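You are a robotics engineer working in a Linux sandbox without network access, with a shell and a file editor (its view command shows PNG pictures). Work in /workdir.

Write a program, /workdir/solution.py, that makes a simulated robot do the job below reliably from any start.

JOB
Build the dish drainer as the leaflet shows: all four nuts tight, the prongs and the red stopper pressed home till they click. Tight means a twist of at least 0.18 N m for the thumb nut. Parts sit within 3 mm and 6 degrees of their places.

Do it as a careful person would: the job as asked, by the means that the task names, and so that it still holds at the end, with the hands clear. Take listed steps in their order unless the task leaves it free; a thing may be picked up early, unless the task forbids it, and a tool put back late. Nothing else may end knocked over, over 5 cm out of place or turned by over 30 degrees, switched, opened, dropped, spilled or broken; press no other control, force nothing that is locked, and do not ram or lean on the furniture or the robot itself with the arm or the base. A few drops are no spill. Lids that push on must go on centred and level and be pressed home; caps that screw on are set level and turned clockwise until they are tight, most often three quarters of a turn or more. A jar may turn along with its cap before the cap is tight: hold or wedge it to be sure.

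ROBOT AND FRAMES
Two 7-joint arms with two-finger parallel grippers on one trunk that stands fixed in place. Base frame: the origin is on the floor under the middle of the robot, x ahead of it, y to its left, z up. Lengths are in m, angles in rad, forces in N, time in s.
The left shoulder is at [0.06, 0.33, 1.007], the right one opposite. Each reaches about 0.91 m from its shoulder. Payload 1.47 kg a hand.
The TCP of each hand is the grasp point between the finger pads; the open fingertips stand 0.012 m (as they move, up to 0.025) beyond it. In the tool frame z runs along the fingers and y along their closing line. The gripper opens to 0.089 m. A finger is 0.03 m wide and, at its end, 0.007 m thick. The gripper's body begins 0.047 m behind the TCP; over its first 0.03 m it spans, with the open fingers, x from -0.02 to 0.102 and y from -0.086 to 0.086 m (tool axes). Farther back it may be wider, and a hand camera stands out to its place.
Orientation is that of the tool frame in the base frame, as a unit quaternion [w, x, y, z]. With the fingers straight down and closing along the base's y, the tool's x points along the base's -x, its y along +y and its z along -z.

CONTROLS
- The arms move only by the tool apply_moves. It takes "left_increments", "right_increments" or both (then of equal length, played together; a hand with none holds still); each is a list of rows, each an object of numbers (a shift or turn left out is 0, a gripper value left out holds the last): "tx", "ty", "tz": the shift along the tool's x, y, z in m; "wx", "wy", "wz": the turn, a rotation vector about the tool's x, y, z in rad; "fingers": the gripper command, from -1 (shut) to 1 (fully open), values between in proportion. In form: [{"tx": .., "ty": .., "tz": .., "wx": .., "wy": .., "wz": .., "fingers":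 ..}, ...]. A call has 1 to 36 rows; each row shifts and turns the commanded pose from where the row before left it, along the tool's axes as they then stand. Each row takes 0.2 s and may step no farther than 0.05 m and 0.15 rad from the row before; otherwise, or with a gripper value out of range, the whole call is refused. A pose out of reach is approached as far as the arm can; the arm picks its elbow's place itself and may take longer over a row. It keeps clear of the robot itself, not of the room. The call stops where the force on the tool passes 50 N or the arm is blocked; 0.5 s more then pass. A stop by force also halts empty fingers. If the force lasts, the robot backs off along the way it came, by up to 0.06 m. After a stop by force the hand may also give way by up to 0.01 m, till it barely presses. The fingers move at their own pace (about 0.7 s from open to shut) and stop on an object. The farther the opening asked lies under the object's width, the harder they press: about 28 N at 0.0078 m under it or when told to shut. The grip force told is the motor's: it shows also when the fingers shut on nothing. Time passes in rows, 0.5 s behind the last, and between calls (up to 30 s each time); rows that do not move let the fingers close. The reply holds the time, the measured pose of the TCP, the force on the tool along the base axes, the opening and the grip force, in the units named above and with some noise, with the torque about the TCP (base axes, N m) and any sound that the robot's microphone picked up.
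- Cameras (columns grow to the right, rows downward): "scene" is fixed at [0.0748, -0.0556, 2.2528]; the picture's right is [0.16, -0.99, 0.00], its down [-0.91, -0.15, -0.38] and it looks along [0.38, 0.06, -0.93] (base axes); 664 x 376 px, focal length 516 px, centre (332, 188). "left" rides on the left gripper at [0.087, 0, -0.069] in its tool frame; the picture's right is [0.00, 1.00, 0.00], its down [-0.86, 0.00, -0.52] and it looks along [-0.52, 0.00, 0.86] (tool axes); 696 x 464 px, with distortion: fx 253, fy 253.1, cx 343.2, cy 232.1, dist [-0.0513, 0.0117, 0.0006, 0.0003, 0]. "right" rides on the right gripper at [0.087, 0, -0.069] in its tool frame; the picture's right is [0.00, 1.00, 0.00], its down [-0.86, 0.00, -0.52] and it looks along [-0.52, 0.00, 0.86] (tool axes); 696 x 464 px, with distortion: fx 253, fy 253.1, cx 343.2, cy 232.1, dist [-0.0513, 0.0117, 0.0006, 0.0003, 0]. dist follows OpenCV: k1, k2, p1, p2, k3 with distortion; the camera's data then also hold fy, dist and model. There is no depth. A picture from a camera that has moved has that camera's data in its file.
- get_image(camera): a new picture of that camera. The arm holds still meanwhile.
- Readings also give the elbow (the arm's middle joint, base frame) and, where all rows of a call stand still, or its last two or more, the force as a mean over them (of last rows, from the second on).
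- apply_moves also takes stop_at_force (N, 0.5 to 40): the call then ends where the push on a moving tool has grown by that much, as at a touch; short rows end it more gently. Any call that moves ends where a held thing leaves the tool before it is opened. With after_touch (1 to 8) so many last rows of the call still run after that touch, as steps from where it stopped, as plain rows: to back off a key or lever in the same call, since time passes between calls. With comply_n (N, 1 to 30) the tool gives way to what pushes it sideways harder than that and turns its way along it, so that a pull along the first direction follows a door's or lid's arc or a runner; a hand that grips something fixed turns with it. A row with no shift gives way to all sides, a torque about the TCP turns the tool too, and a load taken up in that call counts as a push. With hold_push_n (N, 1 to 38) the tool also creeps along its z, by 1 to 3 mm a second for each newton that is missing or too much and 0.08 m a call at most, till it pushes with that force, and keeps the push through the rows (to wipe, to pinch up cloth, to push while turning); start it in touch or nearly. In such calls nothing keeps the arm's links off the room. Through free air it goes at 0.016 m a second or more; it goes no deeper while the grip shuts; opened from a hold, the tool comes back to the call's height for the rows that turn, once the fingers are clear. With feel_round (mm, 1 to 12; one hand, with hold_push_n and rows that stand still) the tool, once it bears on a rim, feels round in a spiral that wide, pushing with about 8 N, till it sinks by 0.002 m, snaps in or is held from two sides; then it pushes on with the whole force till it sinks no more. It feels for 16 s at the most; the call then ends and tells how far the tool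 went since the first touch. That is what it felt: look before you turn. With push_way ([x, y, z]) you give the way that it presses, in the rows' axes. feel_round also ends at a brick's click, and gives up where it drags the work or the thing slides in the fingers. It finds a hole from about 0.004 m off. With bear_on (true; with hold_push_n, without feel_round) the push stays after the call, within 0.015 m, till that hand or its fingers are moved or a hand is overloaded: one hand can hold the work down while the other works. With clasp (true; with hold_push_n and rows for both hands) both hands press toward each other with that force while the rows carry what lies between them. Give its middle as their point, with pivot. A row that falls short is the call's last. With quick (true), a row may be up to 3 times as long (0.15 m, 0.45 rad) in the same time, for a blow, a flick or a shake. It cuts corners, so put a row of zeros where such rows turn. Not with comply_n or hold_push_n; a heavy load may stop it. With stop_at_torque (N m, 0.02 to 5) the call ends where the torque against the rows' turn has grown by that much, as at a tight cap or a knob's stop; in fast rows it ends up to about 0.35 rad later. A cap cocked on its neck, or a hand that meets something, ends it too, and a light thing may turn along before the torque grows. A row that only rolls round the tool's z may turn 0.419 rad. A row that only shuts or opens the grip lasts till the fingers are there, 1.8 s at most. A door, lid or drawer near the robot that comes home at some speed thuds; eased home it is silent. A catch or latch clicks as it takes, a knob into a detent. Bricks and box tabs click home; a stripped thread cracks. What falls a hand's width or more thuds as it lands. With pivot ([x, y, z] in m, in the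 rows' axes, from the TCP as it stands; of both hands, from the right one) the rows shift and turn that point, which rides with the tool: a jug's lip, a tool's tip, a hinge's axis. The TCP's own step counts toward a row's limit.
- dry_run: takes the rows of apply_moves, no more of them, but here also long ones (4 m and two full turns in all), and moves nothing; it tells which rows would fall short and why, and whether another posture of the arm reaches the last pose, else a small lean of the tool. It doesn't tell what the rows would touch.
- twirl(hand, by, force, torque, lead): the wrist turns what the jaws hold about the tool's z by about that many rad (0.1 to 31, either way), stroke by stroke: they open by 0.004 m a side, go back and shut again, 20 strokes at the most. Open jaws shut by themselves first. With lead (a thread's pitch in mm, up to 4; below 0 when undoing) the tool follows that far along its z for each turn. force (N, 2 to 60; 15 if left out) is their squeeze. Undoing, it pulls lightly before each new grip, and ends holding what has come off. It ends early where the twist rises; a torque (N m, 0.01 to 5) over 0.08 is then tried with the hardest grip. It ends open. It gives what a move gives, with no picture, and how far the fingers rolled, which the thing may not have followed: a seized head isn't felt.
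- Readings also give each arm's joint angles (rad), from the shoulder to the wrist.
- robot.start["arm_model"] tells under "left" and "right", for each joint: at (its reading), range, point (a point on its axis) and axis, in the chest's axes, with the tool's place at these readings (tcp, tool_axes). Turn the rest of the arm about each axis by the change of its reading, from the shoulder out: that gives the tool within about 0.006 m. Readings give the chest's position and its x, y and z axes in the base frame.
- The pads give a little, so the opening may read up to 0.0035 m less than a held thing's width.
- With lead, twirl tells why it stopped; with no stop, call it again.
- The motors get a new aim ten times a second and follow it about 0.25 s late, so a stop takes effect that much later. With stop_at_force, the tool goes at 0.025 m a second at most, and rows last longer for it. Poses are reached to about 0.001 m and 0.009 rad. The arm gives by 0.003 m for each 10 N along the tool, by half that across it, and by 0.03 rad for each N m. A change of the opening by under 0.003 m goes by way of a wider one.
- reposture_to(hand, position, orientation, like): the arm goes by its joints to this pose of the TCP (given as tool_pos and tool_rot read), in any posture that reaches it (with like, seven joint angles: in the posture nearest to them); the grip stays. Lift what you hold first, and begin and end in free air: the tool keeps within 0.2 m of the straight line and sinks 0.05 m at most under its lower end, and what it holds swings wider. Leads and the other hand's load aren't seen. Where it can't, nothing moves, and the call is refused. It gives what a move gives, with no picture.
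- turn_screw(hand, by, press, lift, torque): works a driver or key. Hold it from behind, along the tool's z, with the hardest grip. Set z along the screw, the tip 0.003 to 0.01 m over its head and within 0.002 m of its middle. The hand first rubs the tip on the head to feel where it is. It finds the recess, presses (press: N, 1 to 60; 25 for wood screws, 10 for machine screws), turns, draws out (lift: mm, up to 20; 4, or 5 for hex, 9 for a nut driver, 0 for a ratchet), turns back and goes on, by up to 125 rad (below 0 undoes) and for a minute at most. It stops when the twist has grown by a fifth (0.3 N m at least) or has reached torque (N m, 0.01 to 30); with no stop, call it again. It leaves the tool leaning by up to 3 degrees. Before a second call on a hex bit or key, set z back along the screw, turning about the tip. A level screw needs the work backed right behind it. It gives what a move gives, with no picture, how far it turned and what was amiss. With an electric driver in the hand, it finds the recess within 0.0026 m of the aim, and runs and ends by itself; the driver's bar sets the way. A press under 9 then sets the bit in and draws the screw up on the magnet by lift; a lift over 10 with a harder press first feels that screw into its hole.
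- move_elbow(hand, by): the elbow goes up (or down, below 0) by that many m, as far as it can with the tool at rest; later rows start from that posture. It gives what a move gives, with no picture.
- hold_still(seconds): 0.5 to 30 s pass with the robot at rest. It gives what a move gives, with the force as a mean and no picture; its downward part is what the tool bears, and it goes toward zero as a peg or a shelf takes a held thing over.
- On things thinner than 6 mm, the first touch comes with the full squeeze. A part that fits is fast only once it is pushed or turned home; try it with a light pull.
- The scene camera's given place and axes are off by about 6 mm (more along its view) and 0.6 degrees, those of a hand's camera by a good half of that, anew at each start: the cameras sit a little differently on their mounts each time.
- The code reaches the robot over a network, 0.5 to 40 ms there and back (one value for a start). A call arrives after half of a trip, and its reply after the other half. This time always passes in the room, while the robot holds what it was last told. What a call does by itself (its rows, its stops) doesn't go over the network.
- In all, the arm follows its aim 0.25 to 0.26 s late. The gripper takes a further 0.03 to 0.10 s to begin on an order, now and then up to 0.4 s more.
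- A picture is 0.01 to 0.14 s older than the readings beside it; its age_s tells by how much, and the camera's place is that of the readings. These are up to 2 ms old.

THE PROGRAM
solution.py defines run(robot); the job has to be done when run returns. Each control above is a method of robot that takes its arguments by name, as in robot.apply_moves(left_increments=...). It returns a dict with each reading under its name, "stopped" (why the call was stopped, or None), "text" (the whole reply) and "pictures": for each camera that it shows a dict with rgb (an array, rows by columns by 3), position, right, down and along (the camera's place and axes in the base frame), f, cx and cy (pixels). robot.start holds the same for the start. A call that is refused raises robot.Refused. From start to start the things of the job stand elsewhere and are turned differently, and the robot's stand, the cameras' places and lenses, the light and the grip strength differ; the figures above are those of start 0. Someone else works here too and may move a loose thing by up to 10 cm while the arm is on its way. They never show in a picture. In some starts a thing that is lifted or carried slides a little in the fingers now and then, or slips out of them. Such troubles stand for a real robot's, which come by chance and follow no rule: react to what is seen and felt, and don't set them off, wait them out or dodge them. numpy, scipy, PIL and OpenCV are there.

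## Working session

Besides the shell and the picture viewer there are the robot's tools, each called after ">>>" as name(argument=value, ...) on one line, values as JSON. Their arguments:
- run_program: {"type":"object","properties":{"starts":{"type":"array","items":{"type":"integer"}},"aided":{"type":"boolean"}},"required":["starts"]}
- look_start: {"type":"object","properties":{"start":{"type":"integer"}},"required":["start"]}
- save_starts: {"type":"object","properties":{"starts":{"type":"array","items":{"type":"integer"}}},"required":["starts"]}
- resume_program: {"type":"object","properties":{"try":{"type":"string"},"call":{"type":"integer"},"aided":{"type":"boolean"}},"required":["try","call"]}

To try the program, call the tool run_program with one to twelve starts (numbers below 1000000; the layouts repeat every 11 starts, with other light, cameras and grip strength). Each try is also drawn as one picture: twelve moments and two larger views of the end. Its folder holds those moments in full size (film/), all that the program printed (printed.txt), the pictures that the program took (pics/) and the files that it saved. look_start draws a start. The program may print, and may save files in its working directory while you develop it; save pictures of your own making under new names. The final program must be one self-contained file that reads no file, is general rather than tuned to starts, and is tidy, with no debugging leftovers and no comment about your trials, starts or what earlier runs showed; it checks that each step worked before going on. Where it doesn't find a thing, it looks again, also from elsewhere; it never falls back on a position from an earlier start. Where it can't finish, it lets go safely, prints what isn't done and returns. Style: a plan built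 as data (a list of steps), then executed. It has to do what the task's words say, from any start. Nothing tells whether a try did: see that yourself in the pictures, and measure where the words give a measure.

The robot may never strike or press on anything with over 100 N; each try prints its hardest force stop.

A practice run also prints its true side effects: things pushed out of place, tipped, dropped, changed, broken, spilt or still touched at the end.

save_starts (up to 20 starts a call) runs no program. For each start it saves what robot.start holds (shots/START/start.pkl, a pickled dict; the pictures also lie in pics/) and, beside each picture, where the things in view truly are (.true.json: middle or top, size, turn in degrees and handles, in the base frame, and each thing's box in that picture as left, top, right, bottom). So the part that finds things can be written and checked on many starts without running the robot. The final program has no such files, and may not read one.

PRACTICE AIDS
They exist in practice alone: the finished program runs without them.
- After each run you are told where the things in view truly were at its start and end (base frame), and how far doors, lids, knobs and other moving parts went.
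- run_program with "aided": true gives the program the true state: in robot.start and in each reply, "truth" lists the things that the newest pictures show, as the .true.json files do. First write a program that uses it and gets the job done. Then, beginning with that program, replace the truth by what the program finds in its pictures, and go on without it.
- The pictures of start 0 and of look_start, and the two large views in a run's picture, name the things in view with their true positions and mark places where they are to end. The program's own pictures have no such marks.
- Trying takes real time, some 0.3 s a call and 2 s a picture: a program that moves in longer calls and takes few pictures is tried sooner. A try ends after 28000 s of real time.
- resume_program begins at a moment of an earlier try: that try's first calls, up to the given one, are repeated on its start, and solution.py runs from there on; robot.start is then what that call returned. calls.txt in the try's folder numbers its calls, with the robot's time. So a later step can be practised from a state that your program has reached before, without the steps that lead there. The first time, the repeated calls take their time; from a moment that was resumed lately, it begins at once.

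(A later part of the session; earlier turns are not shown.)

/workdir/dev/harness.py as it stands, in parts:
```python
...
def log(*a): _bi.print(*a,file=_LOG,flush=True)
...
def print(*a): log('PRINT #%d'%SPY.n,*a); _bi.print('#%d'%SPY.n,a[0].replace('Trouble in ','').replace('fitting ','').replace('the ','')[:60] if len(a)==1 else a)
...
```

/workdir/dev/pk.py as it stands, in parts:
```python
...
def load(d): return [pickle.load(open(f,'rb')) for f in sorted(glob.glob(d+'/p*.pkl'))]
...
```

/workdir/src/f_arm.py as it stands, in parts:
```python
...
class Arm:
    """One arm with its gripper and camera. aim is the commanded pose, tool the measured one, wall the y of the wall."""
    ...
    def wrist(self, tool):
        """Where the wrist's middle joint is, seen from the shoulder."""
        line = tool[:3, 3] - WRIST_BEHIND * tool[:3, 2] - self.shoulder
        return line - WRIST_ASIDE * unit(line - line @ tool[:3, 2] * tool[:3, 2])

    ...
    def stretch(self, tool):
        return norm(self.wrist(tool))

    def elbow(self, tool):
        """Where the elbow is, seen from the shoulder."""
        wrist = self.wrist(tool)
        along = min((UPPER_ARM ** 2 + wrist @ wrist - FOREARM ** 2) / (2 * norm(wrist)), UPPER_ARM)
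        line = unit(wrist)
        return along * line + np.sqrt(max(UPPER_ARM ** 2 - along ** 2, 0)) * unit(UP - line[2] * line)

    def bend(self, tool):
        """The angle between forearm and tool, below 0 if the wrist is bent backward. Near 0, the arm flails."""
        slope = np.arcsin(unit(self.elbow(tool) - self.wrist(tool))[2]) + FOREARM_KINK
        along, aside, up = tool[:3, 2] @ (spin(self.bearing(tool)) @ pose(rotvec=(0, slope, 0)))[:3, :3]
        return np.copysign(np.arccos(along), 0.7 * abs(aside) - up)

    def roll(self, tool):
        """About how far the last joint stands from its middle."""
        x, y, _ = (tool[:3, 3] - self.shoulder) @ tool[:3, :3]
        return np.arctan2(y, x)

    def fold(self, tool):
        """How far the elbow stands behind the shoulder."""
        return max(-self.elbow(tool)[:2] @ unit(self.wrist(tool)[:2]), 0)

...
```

```bash
cd /workdir; ls dev; cat dev/harness.py; cat dev/mkresume.py; cat build.sh
```

```text
arm0.py
c_calib_tracks.py
cal.pkl
cal0.py
cal9.pkl
e1.py
e2.py
e3.py
e4.py
e5.py
e6.py
e7.py
ed.py
env.py
fake.py
fin.py
flake.py
goon.py
harness.py
keys.py
last.py
lay.py
lg.sh
lib0.py
meas.py
meas2.py
mkresume.py
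mont.py
pk.py
r.py
sets.py
stats.py
t1.py
t10.py
t11.py
t12.py
t12b.py
t13.py
t14.py
t15.py
t16.py
t17.py
t18.py
t19.py
t2.py
t20.py
t21.py
t22.py
t23.py
t24.py
t25.py
t26.py
t27.py
t28.py
t29.py
t3.py
t30.py
t31.py
t32.py
t33.py
t34.py
t35.py
t36.py
t37.py
t38.py
t39.py
t4.py
t40.py
t41.py
t42.py
t43.py
t44.py
t45.py
t46.py
t5.py
t6.py
t7.py
t8.py
t9.py
un.py
worlds.pkl
x1.py
x2.py
x3.py
x4.py
x5.py
x6.py
x7.py

# ---- dev harness
import time as _time, traceback as _tb, pickle as _pk
np.set_printoptions(precision=1,suppress=True,linewidth=220)
_LOG=open('log.txt','w'); _T0=_time.time()
import builtins as _bi
def log(*a): _bi.print(*a,file=_LOG,flush=True)
class _Spy:
    def __init__(s,r): s.r=r; s.start=r.start; s.Refused=r.Refused; s.n=0; s.truth=r.start.get('truth')
    def __getattr__(s,name):
        f=getattr(s.r,name)
        def g(**k):
            try: r=f(**k)
            except s.r.Refused as e:
                log('   REFUSED',name,e); raise
            s.n+=1
            if r.get('truth'): s.truth=r['truth']
            if name=='get_image': log('   #%d pic'%s.n,k['camera']); r['pictures'][k['camera']]['n']=s.n; return r
            if name=='dry_run': return r
            side=k.get('hand') or ('left' if 'left_increments' in k else 'right')
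            ex={a:v for a,v in r.items() if not a.startswith(('left_','right_','chest','stop')) and a not in('text','time','truth','pictures') and 'allow' not in a}
            o={a:v for a,v in k.items() if 'incre' not in a and a!='hand'}
            log('   #%d'%s.n,side[0],name[:5],len(k.get(side+'_increments',())),'t',r['time'],np.array(r[side+'_tool_pos'])*1000,'F',r[side+'_force'],'Tz',r[side+'_wrist_torque'][2],'w %.1f'%(r[side+'_width']*1000),r[side+'_finger_force'],'j',np.array(r[side+'_joint angles'])[[0,2,4,6]],o or '',('STOP '+r['stopped'][:110]) if r['stopped'] else '',ex or '')
            return r
        return g
_run=run
def run(robot):
    global SPY
    SPY=_Spy(robot)
    try: _run(SPY)
    except Exception: log(_tb.format_exc()); print('CRASH',_tb.format_exc()[-300:])
    log('real',_time.time()-_T0)

def print(*a): log('PRINT #%d'%SPY.n,*a); _bi.print('#%d'%SPY.n,a[0].replace('Trouble in ','').replace('fitting ','').replace('the ','')[:60] if len(a)==1 else a)
import sys as _sys
_fit=fit
def _draw(v,t,hid):
    m=cv2.resize(np.clip(v.rgb*1.25,0,255).astype(np.uint8),None,fx=2,fy=2,interpolation=cv2.INTER_CUBIC); c=v.clear(hid)
    for ch,P,N in t.kind.outlines(v,t.frame):
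        uv=v.project(P); f,s,ok=find_edges(v.rgb@np.float32(ch),c,uv,N,2)
        for (a,b),g,o in zip((uv+.5)*2-.5,(s>6)&(abs(f)<1),ok):
            if o: cv2.circle(m,(int(round(a)),int(round(b))),1,(0,255,0) if g else (255,0,255),-1)
    cv2.imwrite('d%04d_%s.jpg'%(SPY.n,t.kind.name[:4].strip()),m[...,::-1])
def fit(thing,views,*a,**k):
    f0=thing.frame.copy(); r=_fit(thing,views,*a,**k); who=_sys._getframe(1).f_code.co_name
    if who not in ('spot','<listcomp>','<genexpr>','shows_seated'):
        ref=views[0].tool if 'load' in who else np.eye(4)
        log('  fit',who,thing.kind.name,'m%.2f'%thing.match,difference(inverse(ref)@thing.frame,inverse(ref)@f0)*1000,thing.position*1000)
        if len(views)==1 and thing.match<0.7 and who!='shows_seated': _draw(views[0],thing,())
    return r
def _wrap(cls,name,after=None):
    f=getattr(cls,name)
    def g(self,*a,**k):
        n0=SPY.n
        if cls is Builder and not after: log('>',name,*[(x.thing.kind.name,x.arm.side,x.thing.position*1000,'cost %.1f lean %.2f'%(x.cost,np.arcsin(x.grip[2,0]))) if isinstance(x,Carry) else x.name for x in a if isinstance(x,(Carry,Kind))])
        r=f(self,*a,**k)
        if after and (cls is World or SPY.n>n0): after(self,r,*a)
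        return r
    setattr(cls,name,g)
def _state(B,r,*a):
    W=B.world
    if SPY.truth: log('  truth',[(t['name'][-5:],(apply(inverse(W.base.frame),t['centre'])*1000).round().astype(int).tolist(),round(t['yaw']-np.degrees(yaw_of(W.base.frame))),t['tilt']) for t in SPY.truth if "centre" in t and a and np.ndim(a[-1]) and norm(apply(inverse(W.base.frame),t['centre'])[:2]-a[-1][:2,3])<0.012])
    _pk.dump(dict(maps=(W.table,W.floor,W.ground) if not a else None,base=W.base.frame,leaflet=W.leaflet.frame,parts=[(PARTS.index(t.kind),t.frame,t.seat,t.match) for t in W.parts],cams=[(x.camera.mount,x.camera.balance) for x in B.arms],busy=B.busy and B.busy.side),open('s%04d.pkl'%SPY.n,'wb'))
for _n in ('survey','slide_base','fit_part','tighten','straighten'): _wrap(Builder,_n,_state)
for _n in ('take','set_down','insert','recover','look_around','look_over_table'): _wrap(Builder,_n)
_wrap(World,'spot',lambda W,r,kind,*a: log('  spot',kind.name,*['%s T%d s%.2f m%.2f'%(t.position*1000,np.degrees(tilt_of(t.frame)),t.score,t.match) for t in r]))

_NAMES={'rail':'rail','hoop':'hoop','nut':'nut','green cup':'cup','pink cup':'cup','prong':'prong','stopper':'stopper'}
def _inhand(B,r,arm,*a):
    t=B.load; c=apply(t.frame,[0,0,t.kind.height/2])
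    ts=[x for x in SPY.truth or [] if _NAMES[t.kind.name] in x['name'] and 'centre' in x and norm(c-x['centre'])<0.05]
    if ts: log('  inhand',t.kind.name,'err(tool)',(np.array(ts[0]['centre'])-c)@arm.tool[:3,:3]*1000,'tilt',ts[0]['tilt'],'est %.1f'%np.degrees(tilt_of(t.frame)))
_cl=Builder.check_load
def _g(B,arm,*a):
    h=B.hold
    try: _cl(B,arm,*a)
    finally:
        d=difference(B.hold,h)*1000
        if norm(d[:3])>2.5 or norm(d[3:])>40: log('  SLIDE',B.load.kind.name,d)
        _inhand(B,0,arm)
Builder.check_load=_g

def _truths(B):
    W=B.world
    return [(t['name'][-4:].strip(),(apply(inverse(W.base.frame),t['centre'])*1000).round().astype(int).tolist(),t['tilt']) for t in SPY.truth or [] if 'centre' in t]
_wrap(Builder,'inspect',lambda B,r: log('  FINAL',_truths(B)))
_wrap(Builder,'recover',lambda B,r: (log('  SEEN',[(t['name'][-4:],t['centre'],t['tilt']) for t in SPY.truth or [] if 'centre' in t and t['tilt']>4]),B.world.leaflet and _state(B,r)))
_ss=shows_seated
def shows_seated(t,v):
    r=_ss(t,v); s=_fit(Thing(t.kind,t.frame@t.slant),[v],SEAT_SPREAD*0.1)
    log('  seated',t.kind.name,r,'m%.2f'%s.match,difference(t.slant,pose())*1000); return r
import sys,glob,pickle,base64,zlib
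run,call=sys.argv[1],int(sys.argv[2])
fs=sorted(glob.glob(f'/workdir/runs/{run}/s[0-9]*.pkl'))
S=pickle.load(open([f for f in fs if int(f[-8:-4])<=call][-1],'rb'))
if S['maps'] is None: S['maps']=[pickle.load(open(f,'rb')) for f in fs[:2]][0]['maps']
print('\n_STATE=%r\n_FIRST=%d'%(base64.b64encode(zlib.compress(pickle.dumps(S))).decode(),call))
print('''
def restore(robot):
    import base64,zlib
    S=_pk.loads(zlib.decompress(base64.b64decode(_STATE))); robot.n=_FIRST
    B=Builder(robot); W=B.world
    W.table,W.floor,W.ground=S['maps']; W.base=Thing(BASE,S['base']); W.leaflet=Thing(LEAFLET,S['leaflet'])
    plan=assembly_plan(); seats=[s.arguments[-1] for s in plan if s.arguments]
    for k,f,seat,m in S['parts']:
        t=Thing(PARTS[k],f); t.match=m; t.seat=None if seat is None else min(seats,key=lambda s:norm(s[:3,3]-seat[:3,3])); W.parts.append(t)
    for a,(m,b) in zip(B.arms,S['cams']):
        a.camera.mount,a.camera.balance=m,b
        if a.side==S['busy']: B.busy=a
    return B,plan
''')
#!/bin/bash
# build.sh [dev files...] : concatenates the sources (and dev extras) into solution.py
cd /workdir; cat src/*.py "$@" > solution.py; python -m py_compile solution.py && wc -l solution.py
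```

```bash
cd /workdir/runs/035_start236; cat ../../dev/mont.py; awk '{printf "%s:%s:%s ", $1,$2,substr($4,1,3)}' calls.txt | cut -c1-100; echo; grep get_image calls.txt | awk '{printf "%s@%s ", $1,$2}' | cut -c400-1500; ls pics | grep -v json | sed -n 38,80p | tr '\n' ' '
```

```text
import sys,cv2,numpy as np
# mont.py out cols scale file[:x0,y0,x1,y1] ...
out,cols,sc=sys.argv[1],int(sys.argv[2]),float(sys.argv[3])
ims=[]
for a in sys.argv[4:]:
    f,*c=a.split(':'); m=cv2.imread(f)
    if c:
        x0,y0,x1,y1=map(int,c[0].split(',')); m=m[y0:y1,x0:x1]
    m=cv2.resize(m,None,fx=sc,fy=sc,interpolation=cv2.INTER_CUBIC if sc>1 else cv2.INTER_AREA)
    cv2.putText(m,f.split('/')[-1][:-4],(3,14),0,0.5,(0,255,255),1)
    ims.append(m)
H=max(m.shape[0] for m in ims);W=max(m.shape[1] for m in ims)
rows=(len(ims)+cols-1)//cols
o=np.zeros((rows*H,cols*W,3),np.uint8)
for i,m in enumerate(ims): o[i//cols*H:i//cols*H+m.shape[0],i%cols*W:i%cols*W+m.shape[1]]=m
cv2.imwrite(out,o)
1:1.0:app 2:2.7:app 3:6.9:app 4:7.8:app 5:9.5:app 6:13.9:app 7:15.3:app 8:15.3:get 9:16.7:app 10:18.

5 205@311.5 261@400.9 265@407.5 267@412.1 275@423.2 290@446.9 294@451.8 298@456.7 303@462.8 306@465.9 309@471.8 311@476.4 319@487.8 321@491.0 328@497.2 331@501.2 334@505.0 337@508.8 340@512.4 343@516.4 347@521.3 351@526.2 356@532.3 359@535.9 362@539.6 365@543.4 368@547.0 371@550.6 375@555.5 379@560.4 384@566.4 392@589.9 396@594.8 400@599.7 405@605.8 408@609.0 411@642.9 413@647.1 436@684.5 440@689.5 444@694.4 448@699.3 451@702.4 457@714.5 459@719.4 467@730.9 469@734.2 476@740.4 481@747.6 537@841.8 541@847.7 543@852.3 551@863.2 553@866.4 560@872.9 564@878.9 625@981.0 635@997.7 637@1001.9 657@1030.9 663@1037.2 671@1045.6 675@1050.5 679@1055.3 683@1060.2 687@1065.1 691@1070.0 697@1083.8 704@1091.8 708@1097.3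 712@1102.7 717@1108.9 724@1116.8 728@1122.3 732@1127.6 738@1145.8 742@1150.7 746@1155.6 751@1161.5 754@1164.8 
191_left.png 195_left.png 200_left.png 205_left.png 208_left.png 213_left.png 215_left.png 223_left.png 225_left.png 232_left.png 238_left.png 298_left.png 303_left.png 305_left.png 313_left.png 329_left.png 334_left.png 338_left.png 343_left.png 346_left.png 349_left.png 352_left.png 360_left.png 362_left.png 369_left.png 372_left.png 376_left.png 379_left.png 382_left.png 385_left.png 389_left.png 393_left.png 399_left.png 402_left.png 405_left.png 408_left.png 411_left.png 414_left.png 418_left.png 423_left.png 428_left.png 437_left.png 441_left.png 
```

```bash
cd /workdir/runs/035_start236/pics; python ../../../dev/mont.py /workdir/tmp/m.png 3 0.62 303_left.png 305_left.png 313_left.png 329_left.png 334_left.png 360_left.png 362_left.png 369_left.png 372_left.png; sed -n 261,330p ../calls.txt | awk '{printf "%s:%s:%s ", $1,$2,substr($4,1,3)}'
```

```text
261:400.9:get 262:403.6:app 263:405.6:app 264:407.5:app 265:407.5:get 266:412.0:app 267:412.1:get 268:412.8:app 269:414.4:app 270:415.5:app 271:418.3:app 272:419.6:app 273:421.2:app 274:423.1:app 275:423.2:get 276:425.1:app 277:426.7:app 278:428.8:app 279:432.8:app 280:433.5:app 281:434.2:app 282:435.0:app 283:437.2:app 284:438.2:app 285:439.5:app 286:441.0:app 287:443.0:app 288:444.9:app 289:446.9:app 290:446.9:get 291:447.9:app 292:449.8:app 293:451.8:app 294:451.8:get 295:452.8:app 296:454.8:app 297:456.7:app 298:456.7:get 299:457.7:app 300:459.7:app 301:461.6:app 302:462.7:rep 303:462.8:get 304:464.0:app 305:465.9:app 306:465.9:get 307:469.9:app 308:471.8:app 309:471.8:get 310:476.3:app 311:476.4:get 312:477.1:app 313:478.7:app 314:479.8:app 315:482.7:app 316:484.1:app 317:485.6:app 318:487.7:app 319:487.8:get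 320:491.0:app 321:491.0:get 322:491.8:app 323:492.5:app 324:493.3:app 325:495.1:app 326:496.0:app 327:497.1:app 328:497.2:get 329:499.3:app 330:501.2:app 
```

View /workdir/tmp/m.png

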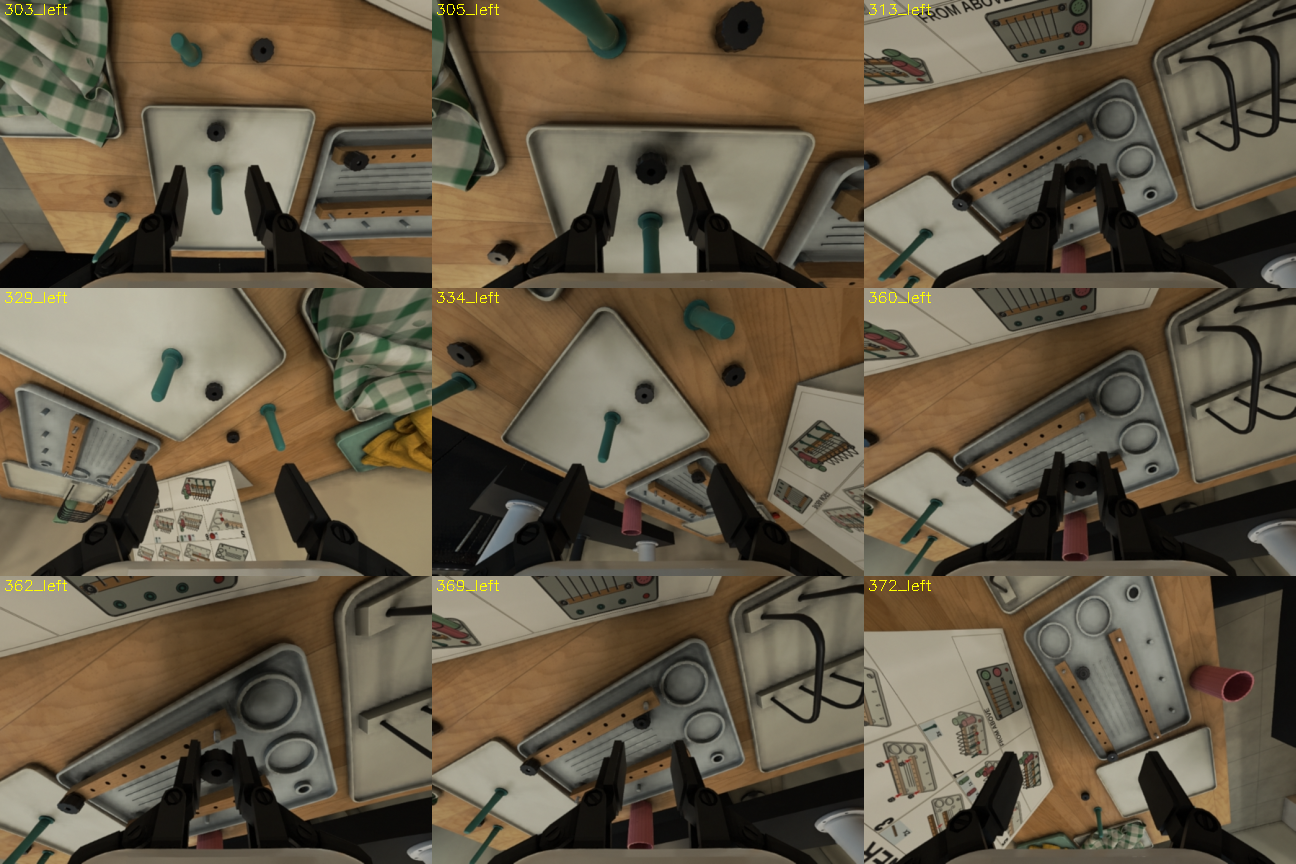

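```bash
cd /workdir/runs/035_start236/pics; ls | grep -v json | sed -n 78,130p | tr '\n' ' '; python ../../../dev/mont.py /workdir/tmp/m.png 3 0.62 $(ls | grep -v json | sed -n '83,86p;91,95p'); sed -n 405,440p ../calls.txt | awk '{printf "%s:%s:%s ", $1,$2,substr($4,1,3)}'
```

```text
428_left.png 437_left.png 441_left.png 445_left.png 450_left.png 453_left.png 457_left.png 459_left.png 483_left.png 487_left.png 491_left.png 495_left.png 498_left.png 505_left.png 507_left.png 515_left.png 517_left.png 524_left.png 529_left.png 588_left.png 592_left.png 594_left.png 602_left.png 604_left.png 611_left.png 616_left.png 679_left.png 689_right.png 691_right.png 712_right.png 718_right.png 726_right.png 730_right.png 734_right.png 738_right.png 742_right.png 746_right.png 753_left.png 760_left.png 764_left.png 768_left.png 773_right.png 780_right.png 784_right.png 788_right.png 795_right.png 799_right.png 803_right.png 808_right.png 811_right.png 405:605.8:get 406:607.0:app 407:609.0:app 408:609.0:get 409:640.9:app 410:642.9:app 411:642.9:get 412:647.1:app 413:647.1:get 414:647.9:app 415:649.6:app 416:650.6:app 417:653.3:app 418:654.5:app 419:656.5:app 420:657.5:rep 421:659.6:app 422:663.5:app 423:664.3:app 424:665.0:app 425:665.8:app 426:668.8:app 427:669.7:app 428:671.1:app 429:672.7:app 430:674.6:app 431:676.7:app 432:678.7:app 433:680.6:app 434:682.5:app 435:684.5:app 436:684.5:get 437:685.5:app 438:687.5:app 439:689.4:app 440:689.5:get 
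```

View /workdir/tmp/m.png

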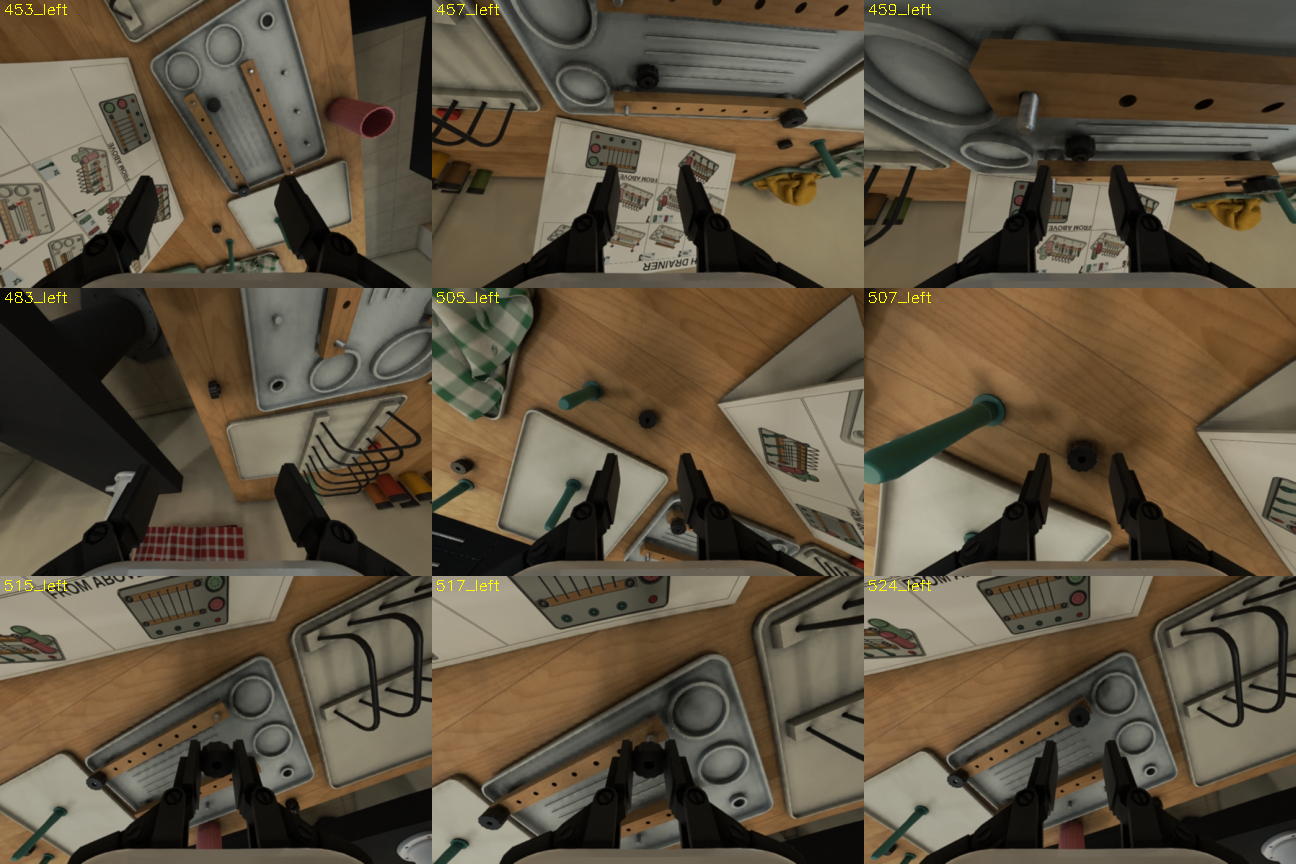

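```bash
cd /workdir/runs/035_start236/pics; python ../../../dev/mont.py /workdir/tmp/m.png 3 0.62 679_left.png 689_right.png 691_right.png 712_right.png 718_right.png 726_right.png; sed -n 625,672p ../calls.txt | awk '{printf "%s:%s:%s ", $1,$2,substr($4,1,3)}'; ls | grep json | head -3; python - <<E
import json,numpy as np
for n in ['689_right','691_right','457_left','459_left']:
    try:
        j=json.load(open(n+'.json')); print(n,{k:np.round(j[k],3).tolist() for k in ('position','right','down','along')})
    except Exception as e: print(e)
E
```

```text
625:981.0:get 626:983.4:app 627:985.4:app 628:987.3:app 629:988.6:rep 630:989.9:app 631:991.9:app 632:993.8:app 633:995.8:app 634:997.7:app 635:997.7:get 636:1001.9:app 637:1001.9:get 638:1002.7:app 639:1004.5:app 640:1005.6:app 641:1008.3:app 642:1009.7:app 643:1011.1:app 644:1013.0:app 645:1015.0:app 646:1015.7:rep 647:1017.0:app 648:1018.9:app 649:1020.9:rep 650:1022.2:app 651:1023.2:app 652:1024.1:app 653:1025.1:app 654:1026.9:rep 655:1028.9:app 656:1030.8:app 657:1030.9:get 658:1032.0:app 659:1033.4:app 660:1034.7:app 661:1036.1:app 662:1037.1:rep 663:1037.2:get 664:1038.4:app 665:1039.7:app 666:1040.7:rep 667:1042.1:app 668:1043.1:rep 669:1044.4:app 670:1045.6:rep 671:1045.6:get 672:1047.2:app 000_left.json
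000_right.json
000_scene.json
689_right {'position': [0.264, -0.063, 0.904], 'right': [-0.01, 1.0, 0.003], 'down': [0.422, 0.001, 0.907], 'along': [0.907, 0.01, -0.422]}
691_right {'position': [0.263, -0.059, 0.813], 'right': [-0.007, 1.0, 0.002], 'down': [0.418, 0.001, 0.908], 'along': [0.908, 0.007, -0.418]}
457_left {'position': [0.495, -0.001, 0.908], 'right': [-0.107, 0.994, 0.006], 'down': [0.462, 0.045, 0.886], 'along': [0.88, 0.097, -0.464]}
459_left {'position': [0.495, -0.001, 0.817], 'right': [-0.108, 0.994, 0.013], 'down': [0.458, 0.038, 0.888], 'along': [0.882, 0.102, -0.46]}
```

View /workdir/tmp/m.png

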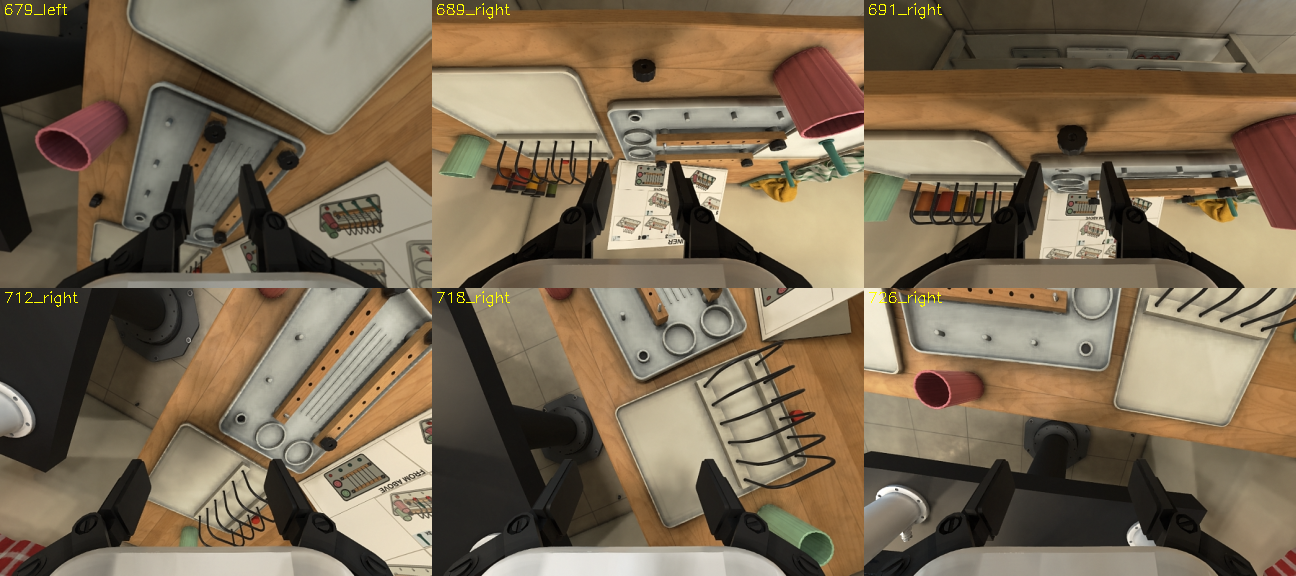

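```bash
cd /workdir; cat > dev/x8.py <<'E'
def _run(robot):
    s=robot.start
    log({k:v for k,v in s.items() if k not in('pictures','arm_model','truth','text')})
    a=Arm(robot,'right') if 'arm_model' in s else None
    if a:
        t=a.tool; log(t.round(3).tolist(),'wrist',(a.wrist(t)+a.shoulder)*1000,'elbow',(a.elbow(t)+a.shoulder)*1000,'fold %.3f bend %.2f stretch %.3f roll %.2f'%(a.fold(t),a.bend(t),a.stretch(t),a.roll(t)))
    for c in ('scene','right'): robot.get_image(camera=c)
E
./build.sh dev/harness.py dev/x8.py
```

```text
2071 solution.py
```

>>> resume_program(try="035_start236", call=647)

```text
start 236: the program ran to its end; ended at 1017 s after 2 calls; force stops 0; side effects: dr nut4 is still touched; tea towel is still touched; picture: runs/036_start236/film.png
truly, at the start (base frame, m): drainer base middle [0.562, 0.059, 0.764], turned -87.0 degrees; beech rail middle [0.545, 0.3, 0.752], turned 0.0 degrees; beech rail middle [0.545, 0.355, 0.752], turned 0.0 degrees; plate hoop middle [0.62, -0.166, 0.791], turned -90.0 degrees; plate hoop middle [0.62, -0.205, 0.791], turned -90.0 degrees; plate hoop middle [0.62, -0.243, 0.791], turned -90.0 degrees; plate hoop middle [0.62, -0.281, 0.791], turned -90.0 degrees; plate hoop middle [0.62, -0.318, 0.791], turned -90.0 degrees; plate hoop middle [0.62, -0.356, 0.791], turned -90.0 degrees; cutlery cup middle [0.589, -0.459, 0.784], turned 168.0 degrees; cutlery cup middle [0.388, 0.136, 0.784], turned 90.0 degrees; thumb nut middle [0.527, 0.591, 0.748], turned 121.0 degrees; thumb nut middle [0.769, 0.349, 0.748], turned 48.0 degrees; thumb nut middle [0.629, 0.454, 0.752], turned -36.0 degrees; thumb nut middle [0.664, 0.403, 0.752], turned 151.0 degrees; glass prong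 middle [0.474, 0.586, 0.783], turned 65.0 degrees
truly, at the end (base frame, m): drainer base middle [0.563, 0.06, 0.764], turned -87.0 degrees; beech rail middle [0.643, 0.1, 0.768], turned -87.0 degrees; beech rail middle [0.532, 0.094, 0.768], turned -87.0 degrees; plate hoop middle [0.62, -0.166, 0.791], turned -90.0 degrees; plate hoop middle [0.62, -0.205, 0.791], turned -90.0 degrees; plate hoop middle [0.62, -0.243, 0.791], turned -90.0 degrees; plate hoop middle [0.62, -0.281, 0.791], turned -90.0 degrees; plate hoop middle [0.62, -0.318, 0.791], turned -90.0 degrees; plate hoop middle [0.62, -0.356, 0.791], turned -90.0 degrees; cutlery cup middle [0.589, -0.459, 0.784], turned 168.0 degrees; cutlery cup middle [0.388, 0.136, 0.784], turned 90.0 degrees; thumb nut middle [0.527, 0.205, 0.784], turned 62.0 degrees; thumb nut middle [0.648, -0.009, 0.784], turned -22.0 degrees; thumb nut middle [0.637, 0.21, 0.784], turned -94.0 degrees; thumb nut middle [0.406, -0.058, 0.872], turned 105.0 degrees; glass prong middle [0.474, 0.586, 0.783], turned 65.0 degrees
```

```bash
cd /workdir; cat runs/036*/log.txt; ls runs/036*/pics; cat src/d_vision.py
```

```text
{'stopped': 'stopped in row 4 (right hand): the arm was blocked (forearm on something outside); the commanded pose is now the measured one', 'time': 1017.0, 'left_tool_pos': [0.4386, 0.3911, 1.0391], 'left_tool_rot': [0.001, 1.0, 0.002, 0.001], 'left_force': [-0.5, 0.7, 0.7], 'left_wrist_torque': [0.01, -0.03, -0.03], 'left_width': 0.0358, 'left_finger_force': 0.1, 'left_joint angles': [-0.101, -0.326, -0.047, 2.162, -0.016, 1.302, -0.138], 'left_elbow': [0.0158, 0.3281, 1.3012], 'right_tool_pos': [0.3969, -0.0762, 0.8942], 'right_tool_rot': [-0.138, 0.616, 0.676, 0.38], 'right_force': [-0.8, 0.3, 0.6],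 'right_wrist_torque': [0.0, -0.01, -0.01], 'right_width': 0.0247, 'right_finger_force': 27.8, 'right_joint angles': [1.688, -0.667, -1.283, 2.885, 0.101, -0.126, -1.492], 'right_elbow': [0.1295, -0.4928, 1.2482], "right joints allow a turn about the tool's z of": [5.585, -4.538], 'the right forearm leant on something, up to 90 N': '', 'chest position': [0.0001, 0.0011, 1.007], 'chest axes': [[1.0, 0.0, 0.0], [0.0, 1.0, -0.0013], [0.0, 0.0013, 1.0]], 'stops so far': 1, 'stopped in row 4 (right hand)': 'the arm was blocked (forearm on something outside); the commanded pose is now the measured one'}
[[-0.203, 0.938, 0.282, 0.397], [0.728, -0.048, 0.684, -0.076], [0.655, 0.344, -0.673, 0.894], [0.0, 0.0, 0.0, 1.0]] wrist [ 259.3 -250.1 1026.9] elbow [  60.2 -328.9 1305. ] fold 0.000 bend 0.60 stretch 0.215 roll 1.41
   #1 pic scene
   #2 pic right
real 1341.8099763393402
703_scene.json
703_scene.png
704_right.json
704_right.png
# ---------------------------------------------------------------------------- finding things

WORK_AREA = ((0.12, -0.8), (1.1, 0.8))
WIDE_REACHES = (8, 8, 6, 4, 3, 2, 2)
SEAT_SPREAD = np.array([1.5 * MM, 1.5 * MM, 1 * MM, 0.03, 0.03, 0.01])
FALLEN_SPREAD = np.array([4 * MM, 4 * MM, 4 * MM, 0.15, 0.15, 0.15])
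MOUNT_SPREAD = np.array([3 * MM, 3 * MM, 5 * MM, 0.005, 0.005, 0.005])


def balance_colours(camera, views):
    """Scales the colours so that the table top looks the same in any light."""
    samples = np.vstack([Grid(view.eye - 0.3, view.eye + 0.3, 6 * MM)
                        .overhead(view, view.raw * view.clear()[..., None], TABLE).reshape(-1, 3) for view in views])
    samples = samples[samples.min(1) > 15].astype(np.float32)
    warmth = np.log(samples[:, 0] / samples[:, 2])
    typical = np.percentile(warmth, 85)
    for _ in range(5):
        wooden = np.abs(warmth - typical) < 0.15
        typical = np.median(warmth[wooden])
    camera.balance = WOOD / np.median(samples[wooden], 0)


def slopes(view, points, outward, about):
    """How far out (px) each outline point goes for a unit shift or turn along the axes of the frame about."""
    axes, arms = about[:3, :3].T, points - about[:3, 3]
    motions = np.concatenate([np.broadcast_to(axes[:, None], (3,) + arms.shape), np.cross(axes[:, None], arms)])
    return ((view.project(points + 1e-5 * motions) - view.project(points)) * outward).sum(2).T / 1e-5


def fit(thing, views, spread=None, about=None, reaches=(6, 5, 4, 3, 2, 2), hidden_by=(), cameras=()):
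    """Moves a thing until its outline lies on edges, and notes in thing.match how much of it does where it is lit.

    spread is how far it may be expected to shift and turn along the axes of the frame about. The mounts of the
    given cameras are corrected along with it."""
    spread = thing.kind.spread if spread is None else spread
    about = upright(thing.position, yaw_of(thing.frame)) if about is None else about
    relative, masks, images = inverse(about) @ thing.frame, [view.clear(hidden_by) for view in views], {}
    scale = np.concatenate([spread] + [MOUNT_SPREAD] * len(cameras))
    state = np.concatenate([np.zeros(6)] + [difference(camera.mount, np.eye(4)) / MOUNT_SPREAD for camera in cameras])
    for reach in reaches:
        stiffness, pull, matched, counted = np.eye(len(state)), -state, 0, 0
        for view, mask in zip(views, masks):
            outlines = thing.kind.outlines(view, thing.frame)
            for channel, points, outward in outlines:
                if (view, channel) not in images:
                    images[view, channel] = view.rgb @ np.float32(channel)
                pixels = view.project(points)
                found, fall, shown = find_edges(images[view, channel], mask, pixels, outward, reach)
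                rows = np.zeros((len(points), len(state)))
                rows[:, :6] = slopes(view, points, outward, about)
                if view.camera in cameras:
                    first = 6 + 6 * cameras.index(view.camera)
                    rows[:, first:first + 6] = -slopes(view, points, outward, view.frame)
                rows *= scale
                weights = shown * np.clip(fall / 20, 0, 1) ** 2 / (1 + (4 * found / reach) ** 2)
                stiffness, pull = stiffness + rows.T * weights @ rows, pull + rows.T @ (weights * found)
                if channel == outlines[0][0]:
                    tolerance = max(1.0, 0.2 / norm(view.eye - points.mean(0)))
                    hits = shown * (fall > 6) * np.clip(1.5 - np.abs(found) / tolerance, 0, 1)
                    lit = shown & (sample(view.raw[..., 0], pixels + 4 * outward) * view.camera.balance[0] > 40)
                    matched, counted = matched + hits.sum(), counted + np.maximum(hits, lit).sum()
        state = state + np.linalg.solve(stiffness, pull)
        steps = [pose(step[:3], step[3:]) for step in (state * scale).reshape(-1, 6)]
        thing.frame = about @ steps[0] @ relative
        for camera, step in zip(cameras, steps[1:]):
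            camera.mount = step
    thing.match = matched / max(counted, 15)
    return thing


def sighted(thing, views):
    """The thing as the views show it, close to where it was."""
    return fit(Thing(thing.kind, thing.frame), views, 0.4 * thing.kind.spread)


def shows_seated(thing, view):
    """Whether the view shows a part in its seat; if so, notes how it sits there."""
    sightings = []
    for slant in [pose()] if thing.tight else thing.kind.slants:
        wanted = Thing(thing.kind, thing.frame @ slant)
        sighting = fit(Thing(thing.kind, wanted.frame), [view], SEAT_SPREAD)
        error = inverse(wanted.frame) @ sighting.frame
        gaps = apply(error, thing.kind.inside) - thing.kind.inside
        if sighting.match > 0.5 and max(norm(gaps.mean(0)), gaps[:, 2].max()) < 3 * MM and tilt_of(error) < 0.06:
            sightings.append(sighting)
    if sightings:
        thing.slant = inverse(thing.frame) @ max(sightings, key=lambda sighting: sighting.match).frame
    return bool(sightings)


def evidence_maps(kind, views, grid, heights, hidden_by=()):
    """For each height, a map of how much its points look like the kind, going by all the views together."""
    images = []
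    for view in views:
        shown = view.clear(hidden_by).astype(np.float32)
        images.append(np.dstack([kind.evidence(view.rgb) * shown, shown]).astype(np.float32))
    for z in heights:
        total, seen = cv2.split(sum(grid.overhead(view, image, z) for view, image in zip(views, images)))
        yield cv2.GaussianBlur(total / np.maximum(seen, 1.5), (0, 0), 0.7)


def sweep(kind, views, area, floor, count, tilt=0.0):
    """The likeliest things of a kind that stand within the area."""
    stance = pose(rotvec=(tilt, 0, 0))
    stance[2, 3] = kind.perch - Thing(kind, stance).bottom
    probes = apply(stance, np.vstack([kind.inside, kind.outside]))
    signs = np.r_[np.full(len(kind.inside), 1 / len(kind.inside)), np.full(len(kind.outside), -1 / len(kind.outside))]
    margin = int(norm(probes[:, :2]).max() / kind.cell) + 2
    grid = Grid(np.subtract(area[0], margin * kind.cell), np.add(area[1], margin * kind.cell), kind.cell)
    heights, levels = np.unique(np.rint(probes[:, 2] / kind.cell), return_inverse=True)
    layers = list(evidence_maps(kind, views, grid, floor + heights * kind.cell))
    yaws = np.linspace(0, kind.period, 1 + int(kind.period * margin / 2), endpoint=False)
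    rows, columns = np.subtract(grid.shape, 2 * margin)
    peaks = []
    for yaw in yaws:
        score = np.zeros((rows, columns), np.float32)
        offsets = margin + np.rint(apply(spin(yaw), probes)[:, :2] / kind.cell).astype(int)
        for (u, v), level, sign in zip(offsets, levels, signs):
            score = cv2.scaleAdd(layers[level][v:v + rows, u:u + columns], sign, score)
        tops = np.argwhere((score > kind.least_score) & (score >= cv2.dilate(score, np.ones((7, 7), np.uint8))))
        peaks += [(score[v, u], u + margin, v + margin, yaw) for v, u in tops]
    chosen = []
    for score, u, v, yaw in sorted(peaks, reverse=True)[:1500]:
        thing = Thing(kind, upright(grid.points((u, v), floor), yaw) @ stance, score)
        if all(norm(thing.position - other.position) > 6 * kind.cell or 0.4 < abs(yaw - turn) < kind.period - 0.4
               for other, turn in chosen) and sum(thing.overlaps(other) for other, _ in chosen) < 2:
            chosen.append((thing, yaw))
        if len(chosen) == count:
            break
    return [thing for thing, _ in chosen]


def hunt(kind, views, area, hidden_by):
    """The same for things that may lie any way: random poses, the best of which are varied again and again."""
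    random, grid, middle = np.random.default_rng(0), Grid(*area, 3 * MM), kind.inside.mean(0)
    volume = np.array(list(evidence_maps(kind, views, grid, TABLE + grid.cell * np.arange(40), hidden_by))).T

    def rate(centres, turns):
        inside, outside = (map_coordinates(volume, (centres[:, None] + (probes - middle) @ turns.inv().as_matrix()).T
                                           / grid.cell, order=1) for probes in (kind.inside, kind.outside))
        return inside.mean(0) - 0.5 * inside.std(0) - outside.mean(0)

    trials, odds = 150000, volume.ravel().astype(float) ** 6 + 1e-12
    cells = np.transpose(np.unravel_index(random.choice(volume.size, trials, p=odds / odds.sum()), volume.shape))
    angles = np.c_[random.choice(kind.falls, trials), np.zeros(trials), random.uniform(0, 2 * np.pi, trials)]
    turns = Rotation.from_euler("xyz", random.normal(angles, 0.15))
    centres = grid.cell * cells - turns.apply(random.choice(kind.inside, trials) - middle)
    scores = rate(centres, turns)
    for size in np.geomspace(20000, 1000, 24).astype(int):
        best = np.argsort(-scores)[:size]
        centres, turns, scores = centres[best], turns[best], scores[best]
        steps = random.normal(0, 1.2 * MM, (2, size, 3))
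        steps[1] /= norm(kind.inside - middle).max()
        steps *= (rate(centres + steps[0], Rotation.from_rotvec(steps[1]) * turns) > scores)[:, None]
        centres, turns = centres + steps[0], Rotation.from_rotvec(steps[1]) * turns
        scores = rate(centres, turns)
    chosen = []
    for index in np.argsort(-scores):
        frame = pose(centres[index] + (*grid.low, TABLE), turns[index].as_rotvec()) @ shift(*-middle)
        thing = Thing(kind, frame, scores[index])
        if thing.score > kind.least_score and all(norm(thing.middle - other.middle) > 15 * MM or not kind.small
                                                  and frame[:3, 2] @ other.frame[:3, 2] < 0.9 for other in chosen):
            chosen.append(thing)
    if not kind.small:
        return chosen[:30]
    return [Thing(kind, upright(thing.middle, yaw) @ pose(rotvec=(tilt, 0, 0)) @ shift(*-middle), thing.score)
            for thing in chosen[:4] for tilt in kind.falls for yaw in np.arange(8 if tilt % np.pi else 1) * np.pi / 4]


def hunt_rails(views, area, hidden_by):
    """The same for rails, going by their bodies; each gets its holes on the wide face that looks the more dotted."""
    def rolled(kind, thing, angle):
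        middle = shift(z=RAIL.height / 2)
        return Thing(kind, thing.frame @ middle @ pose(rotvec=(angle, 0, 0)) @ inverse(middle), thing.score)

    def dots(rail):
        contrast = 0.0
        for view in nearest_views(rail, views, 8):
            if unit(view.eye - rail.middle) @ rail.frame[:3, 2] > 0.3:
                image = RAIL.evidence(view.rgb) * view.clear()
                holes, wood = (np.median(sample(image, view.project(apply(rail.frame, probes))))
                               for probes in (RAIL.inside, RAIL.outside))
                contrast += holes - wood - 0.1
        return contrast

    rails = []
    for guess in hunt(BAR, views, area, hidden_by)[:6]:
        nearest = nearest_views(guess, views, 8)
        bar = max((fit(rolled(BAR, guess, angle), nearest, FALLEN_SPREAD, upright(guess.middle), WIDE_REACHES)
                   for angle in (0, np.pi / 2)), key=lambda option: option.match)
        rails.append(max((rolled(RAIL, bar, angle) for angle in (0, np.pi)), key=dots))
    return rails


def nearest_views(thing, views, count=5):
    probes = apply(thing.frame, thing.kind.inside)
    showing = [view for view in views if sample(view.clear(), view.project(probes), 0).mean() > 0.4]
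    return sorted(showing, key=lambda view: norm(view.eye - thing.position))[:count]
```

```bash
cd /workdir; cat dev/env.py | head -40; cat dev/t46.py | head -30; sed -n 1,75p src/b_view.py
```

```text
import glob,json,os,sys,time,pickle
sys.path.insert(0,'/workdir/dev')
from pk import mont
for _f in sorted(glob.glob('/workdir/src/*.py')): exec(compile(open(_f).read(),_f,'exec'))
np.set_printoptions(precision=2,suppress=True,linewidth=200)
def picture(f):
    p=json.load(open(f[:-4]+'.json')); p['rgb']=cv2.imread(f)[...,::-1].copy(); return p
def survey_views(st,cams=None):
    if cams is None:
        cams={}
        for h in('left','right'):
            c=Camera(); c.mount,c.balance=pickle.load(open('/workdir/dev/cal9.pkl','rb'))[st,h]; cams[h]=c
    return {h:[View(picture(f),cams[h],0.0887) for f in sorted(glob.glob(f'/workdir/runs/009_start{st}/pics/*_{h}.png'))[1:]] for h in cams}
def draw(v,things,sc=1,crop=None,half=60):
    m=cv2.resize(np.clip(v.rgb*1.25,0,255).astype(np.uint8),None,fx=sc,fy=sc,interpolation=cv2.INTER_CUBIC)
    for t in things:
        for ch,P,N in t.kind.outlines(v,t.frame):
            uv=v.project(P); f,s,ok=find_edges(v.rgb@np.float32(ch),v.clear(),uv,N,2)
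            for (a,b),g,o in zip((uv+.5)*sc-.5,(s>6)&(abs(f)<1),ok):
                if o: cv2.circle(m,(int(round(a)),int(round(b))),int(sc>=2),(0,255,0) if g else (255,0,255),-1)
    if crop is not None:
        c=v.project(np.array(crop))*sc; m=cv2.getRectSubPix(m,(int(2*half*sc),)*2,(float(round(c[0]))+.5,float(round(c[1]))+.5))
    return m
import lay
def true_base(st):
    t=[t for t in lay.things(st%11) if t['name']=='drainer base'][0]; return upright([*t['centre'][:2],TABLE],np.radians(t['yaw']))
def run_views(run,n=8):
    cams={h:Camera() for h in('left','right')}
    fs=[f for f in sorted(glob.glob(f'/workdir/runs/{run}/pics/*.png'),key=lambda f:int(os.path.basename(f).split('_')[0])) if 'scene' not in f and '/000_' not in f][:n]
    vs=[View(picture(f),cams['left' if 'left' in f else 'right'],0.0887) for f in fs]
    for c in cams.values(): balance_colours(c,[v for v in vs[:8] if v.camera is c])
    return vs,list(cams.values())
def builder(st=0):
    class R: start=pickle.load(open(f'/workdir/shots/{st%11}/start.pkl','rb'))
    return Builder(R)
import re
@lru_cache(None)
def logpics(run):
    ns=[int(m.group(1)) for m in re.finditer(r'#(\d+) pic',open(f'/workdir/runs/{run}/log.txt').read())]
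    fs=[f for f in sorted(glob.glob(f'/workdir/runs/{run}/pics/*.png'),key=lambda f:int(os.path.basename(f).split('_')[0])) if '/000_' not in f]
from env import *
run='034_start231'; W=world(run,9999); ns=sorted(logpics(run))[-13:]
for t in W.parts:
    if t.kind is RAIL: print(t.position*1000,Rotation.from_matrix(t.frame[:3,:3]).as_euler('xyz'),t.match)
ims=[draw(logview(run,n),W.loose(RAIL)) for n in ns[::2][:6]]
cv2.imwrite('../tmp/a.png',np.vstack([np.hstack(ims[i:i+2]) for i in (0,2)])[...,::-1])
# ---------------------------------------------------------------------------- pictures

CAMERA_IN_TOOL = np.array([[0, -0.8562, -0.5167, 0.0868],
                           [1, 0, 0, 0],
                           [0, -0.5167, 0.8562, -0.0693],
                           [0, 0, 0, 1]])
WOOD = np.array([150.0, 105.0, 65.0], np.float32)


class Camera:
    """What is learnt about a hand camera: its offset from its stated place, and its colour balance."""

    def __init__(self):
        self.mount = np.eye(4)
        self.balance = np.ones(3, np.float32)


class View:
    """A picture from a hand camera."""

    def __init__(self, picture, camera, opening):
        self.raw = np.asarray(picture["rgb"])
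        self.height, self.width = self.raw.shape[:2]
        axes = np.c_[picture["right"], picture["down"], picture["along"]]
        self.stated = pose(picture["position"], Rotation.from_matrix(axes).as_rotvec())
        self.lens = np.array([[picture["f"], 0, picture["cx"] - 0.5],
                              [0, picture.get("fy", picture["f"]), picture["cy"] - 0.5],
                              [0, 0, 1.0]])
        self.distortion = np.array(picture.get("dist", np.zeros(5)), float)
        self.camera, self.opening = camera, opening

    @property
    def rgb(self):
        return self.raw * self.camera.balance

    @property
    def frame(self):
        return self.stated @ self.camera.mount

    @property
    def eye(self):
        return self.frame[:3, 3]

    @property
    def tool(self):
        return self.stated @ inverse(CAMERA_IN_TOOL)

    def project(self, points):
        local = apply(inverse(self.frame), points)
        depth = np.maximum(local[..., 2], 1e-3)
        x, y = local[..., 0] / depth, local[..., 1] / depth
        r2 = np.minimum(x * x + y * y, 5.0)
        k1, k2, p1, p2, k3 = self.distortion
        gain = 1 + r2 * (k1 + r2 * (k2 + r2 * k3)) + np.clip(2 * (p1 * y + p2 * x), -0.01, 0.01)
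        return np.stack([(x * gain + p2 * r2) * self.lens[0, 0] + self.lens[0, 2],
                         (y * gain + p1 * r2) * self.lens[1, 1] + self.lens[1, 2]], -1)

    def clear(self, things=(), margin=4):
        """A mask of the pixels that neither the gripper nor any of these things cover."""
        mask = np.pad(np.ones((self.height - 4, self.width - 4), np.uint8), 2)
        mask[int(self.project(apply(self.tool, [0.033, 0, -0.047]))[1]):] = 0
        pieces = [apply(self.tool, block) for block in finger_blocks(self.opening)]
        for piece in pieces + [piece for thing in things for piece in thing.pieces]:
            if ((piece - self.eye) @ self.frame[:3, 2]).min() > 5 * MM:
                hull = cv2.convexHull(self.project(piece).round().astype(np.int32))
                cv2.fillConvexPoly(mask, hull, 0)
                cv2.polylines(mask, [hull], True, 0, 2 * margin)
        return mask


class Grid:
    """Square cells over the table; a map on it has x along its columns and y along its rows."""

    def __init__(self, low, high, cell):
        self.low, self.cell = np.array(low[:2], float), cell
```

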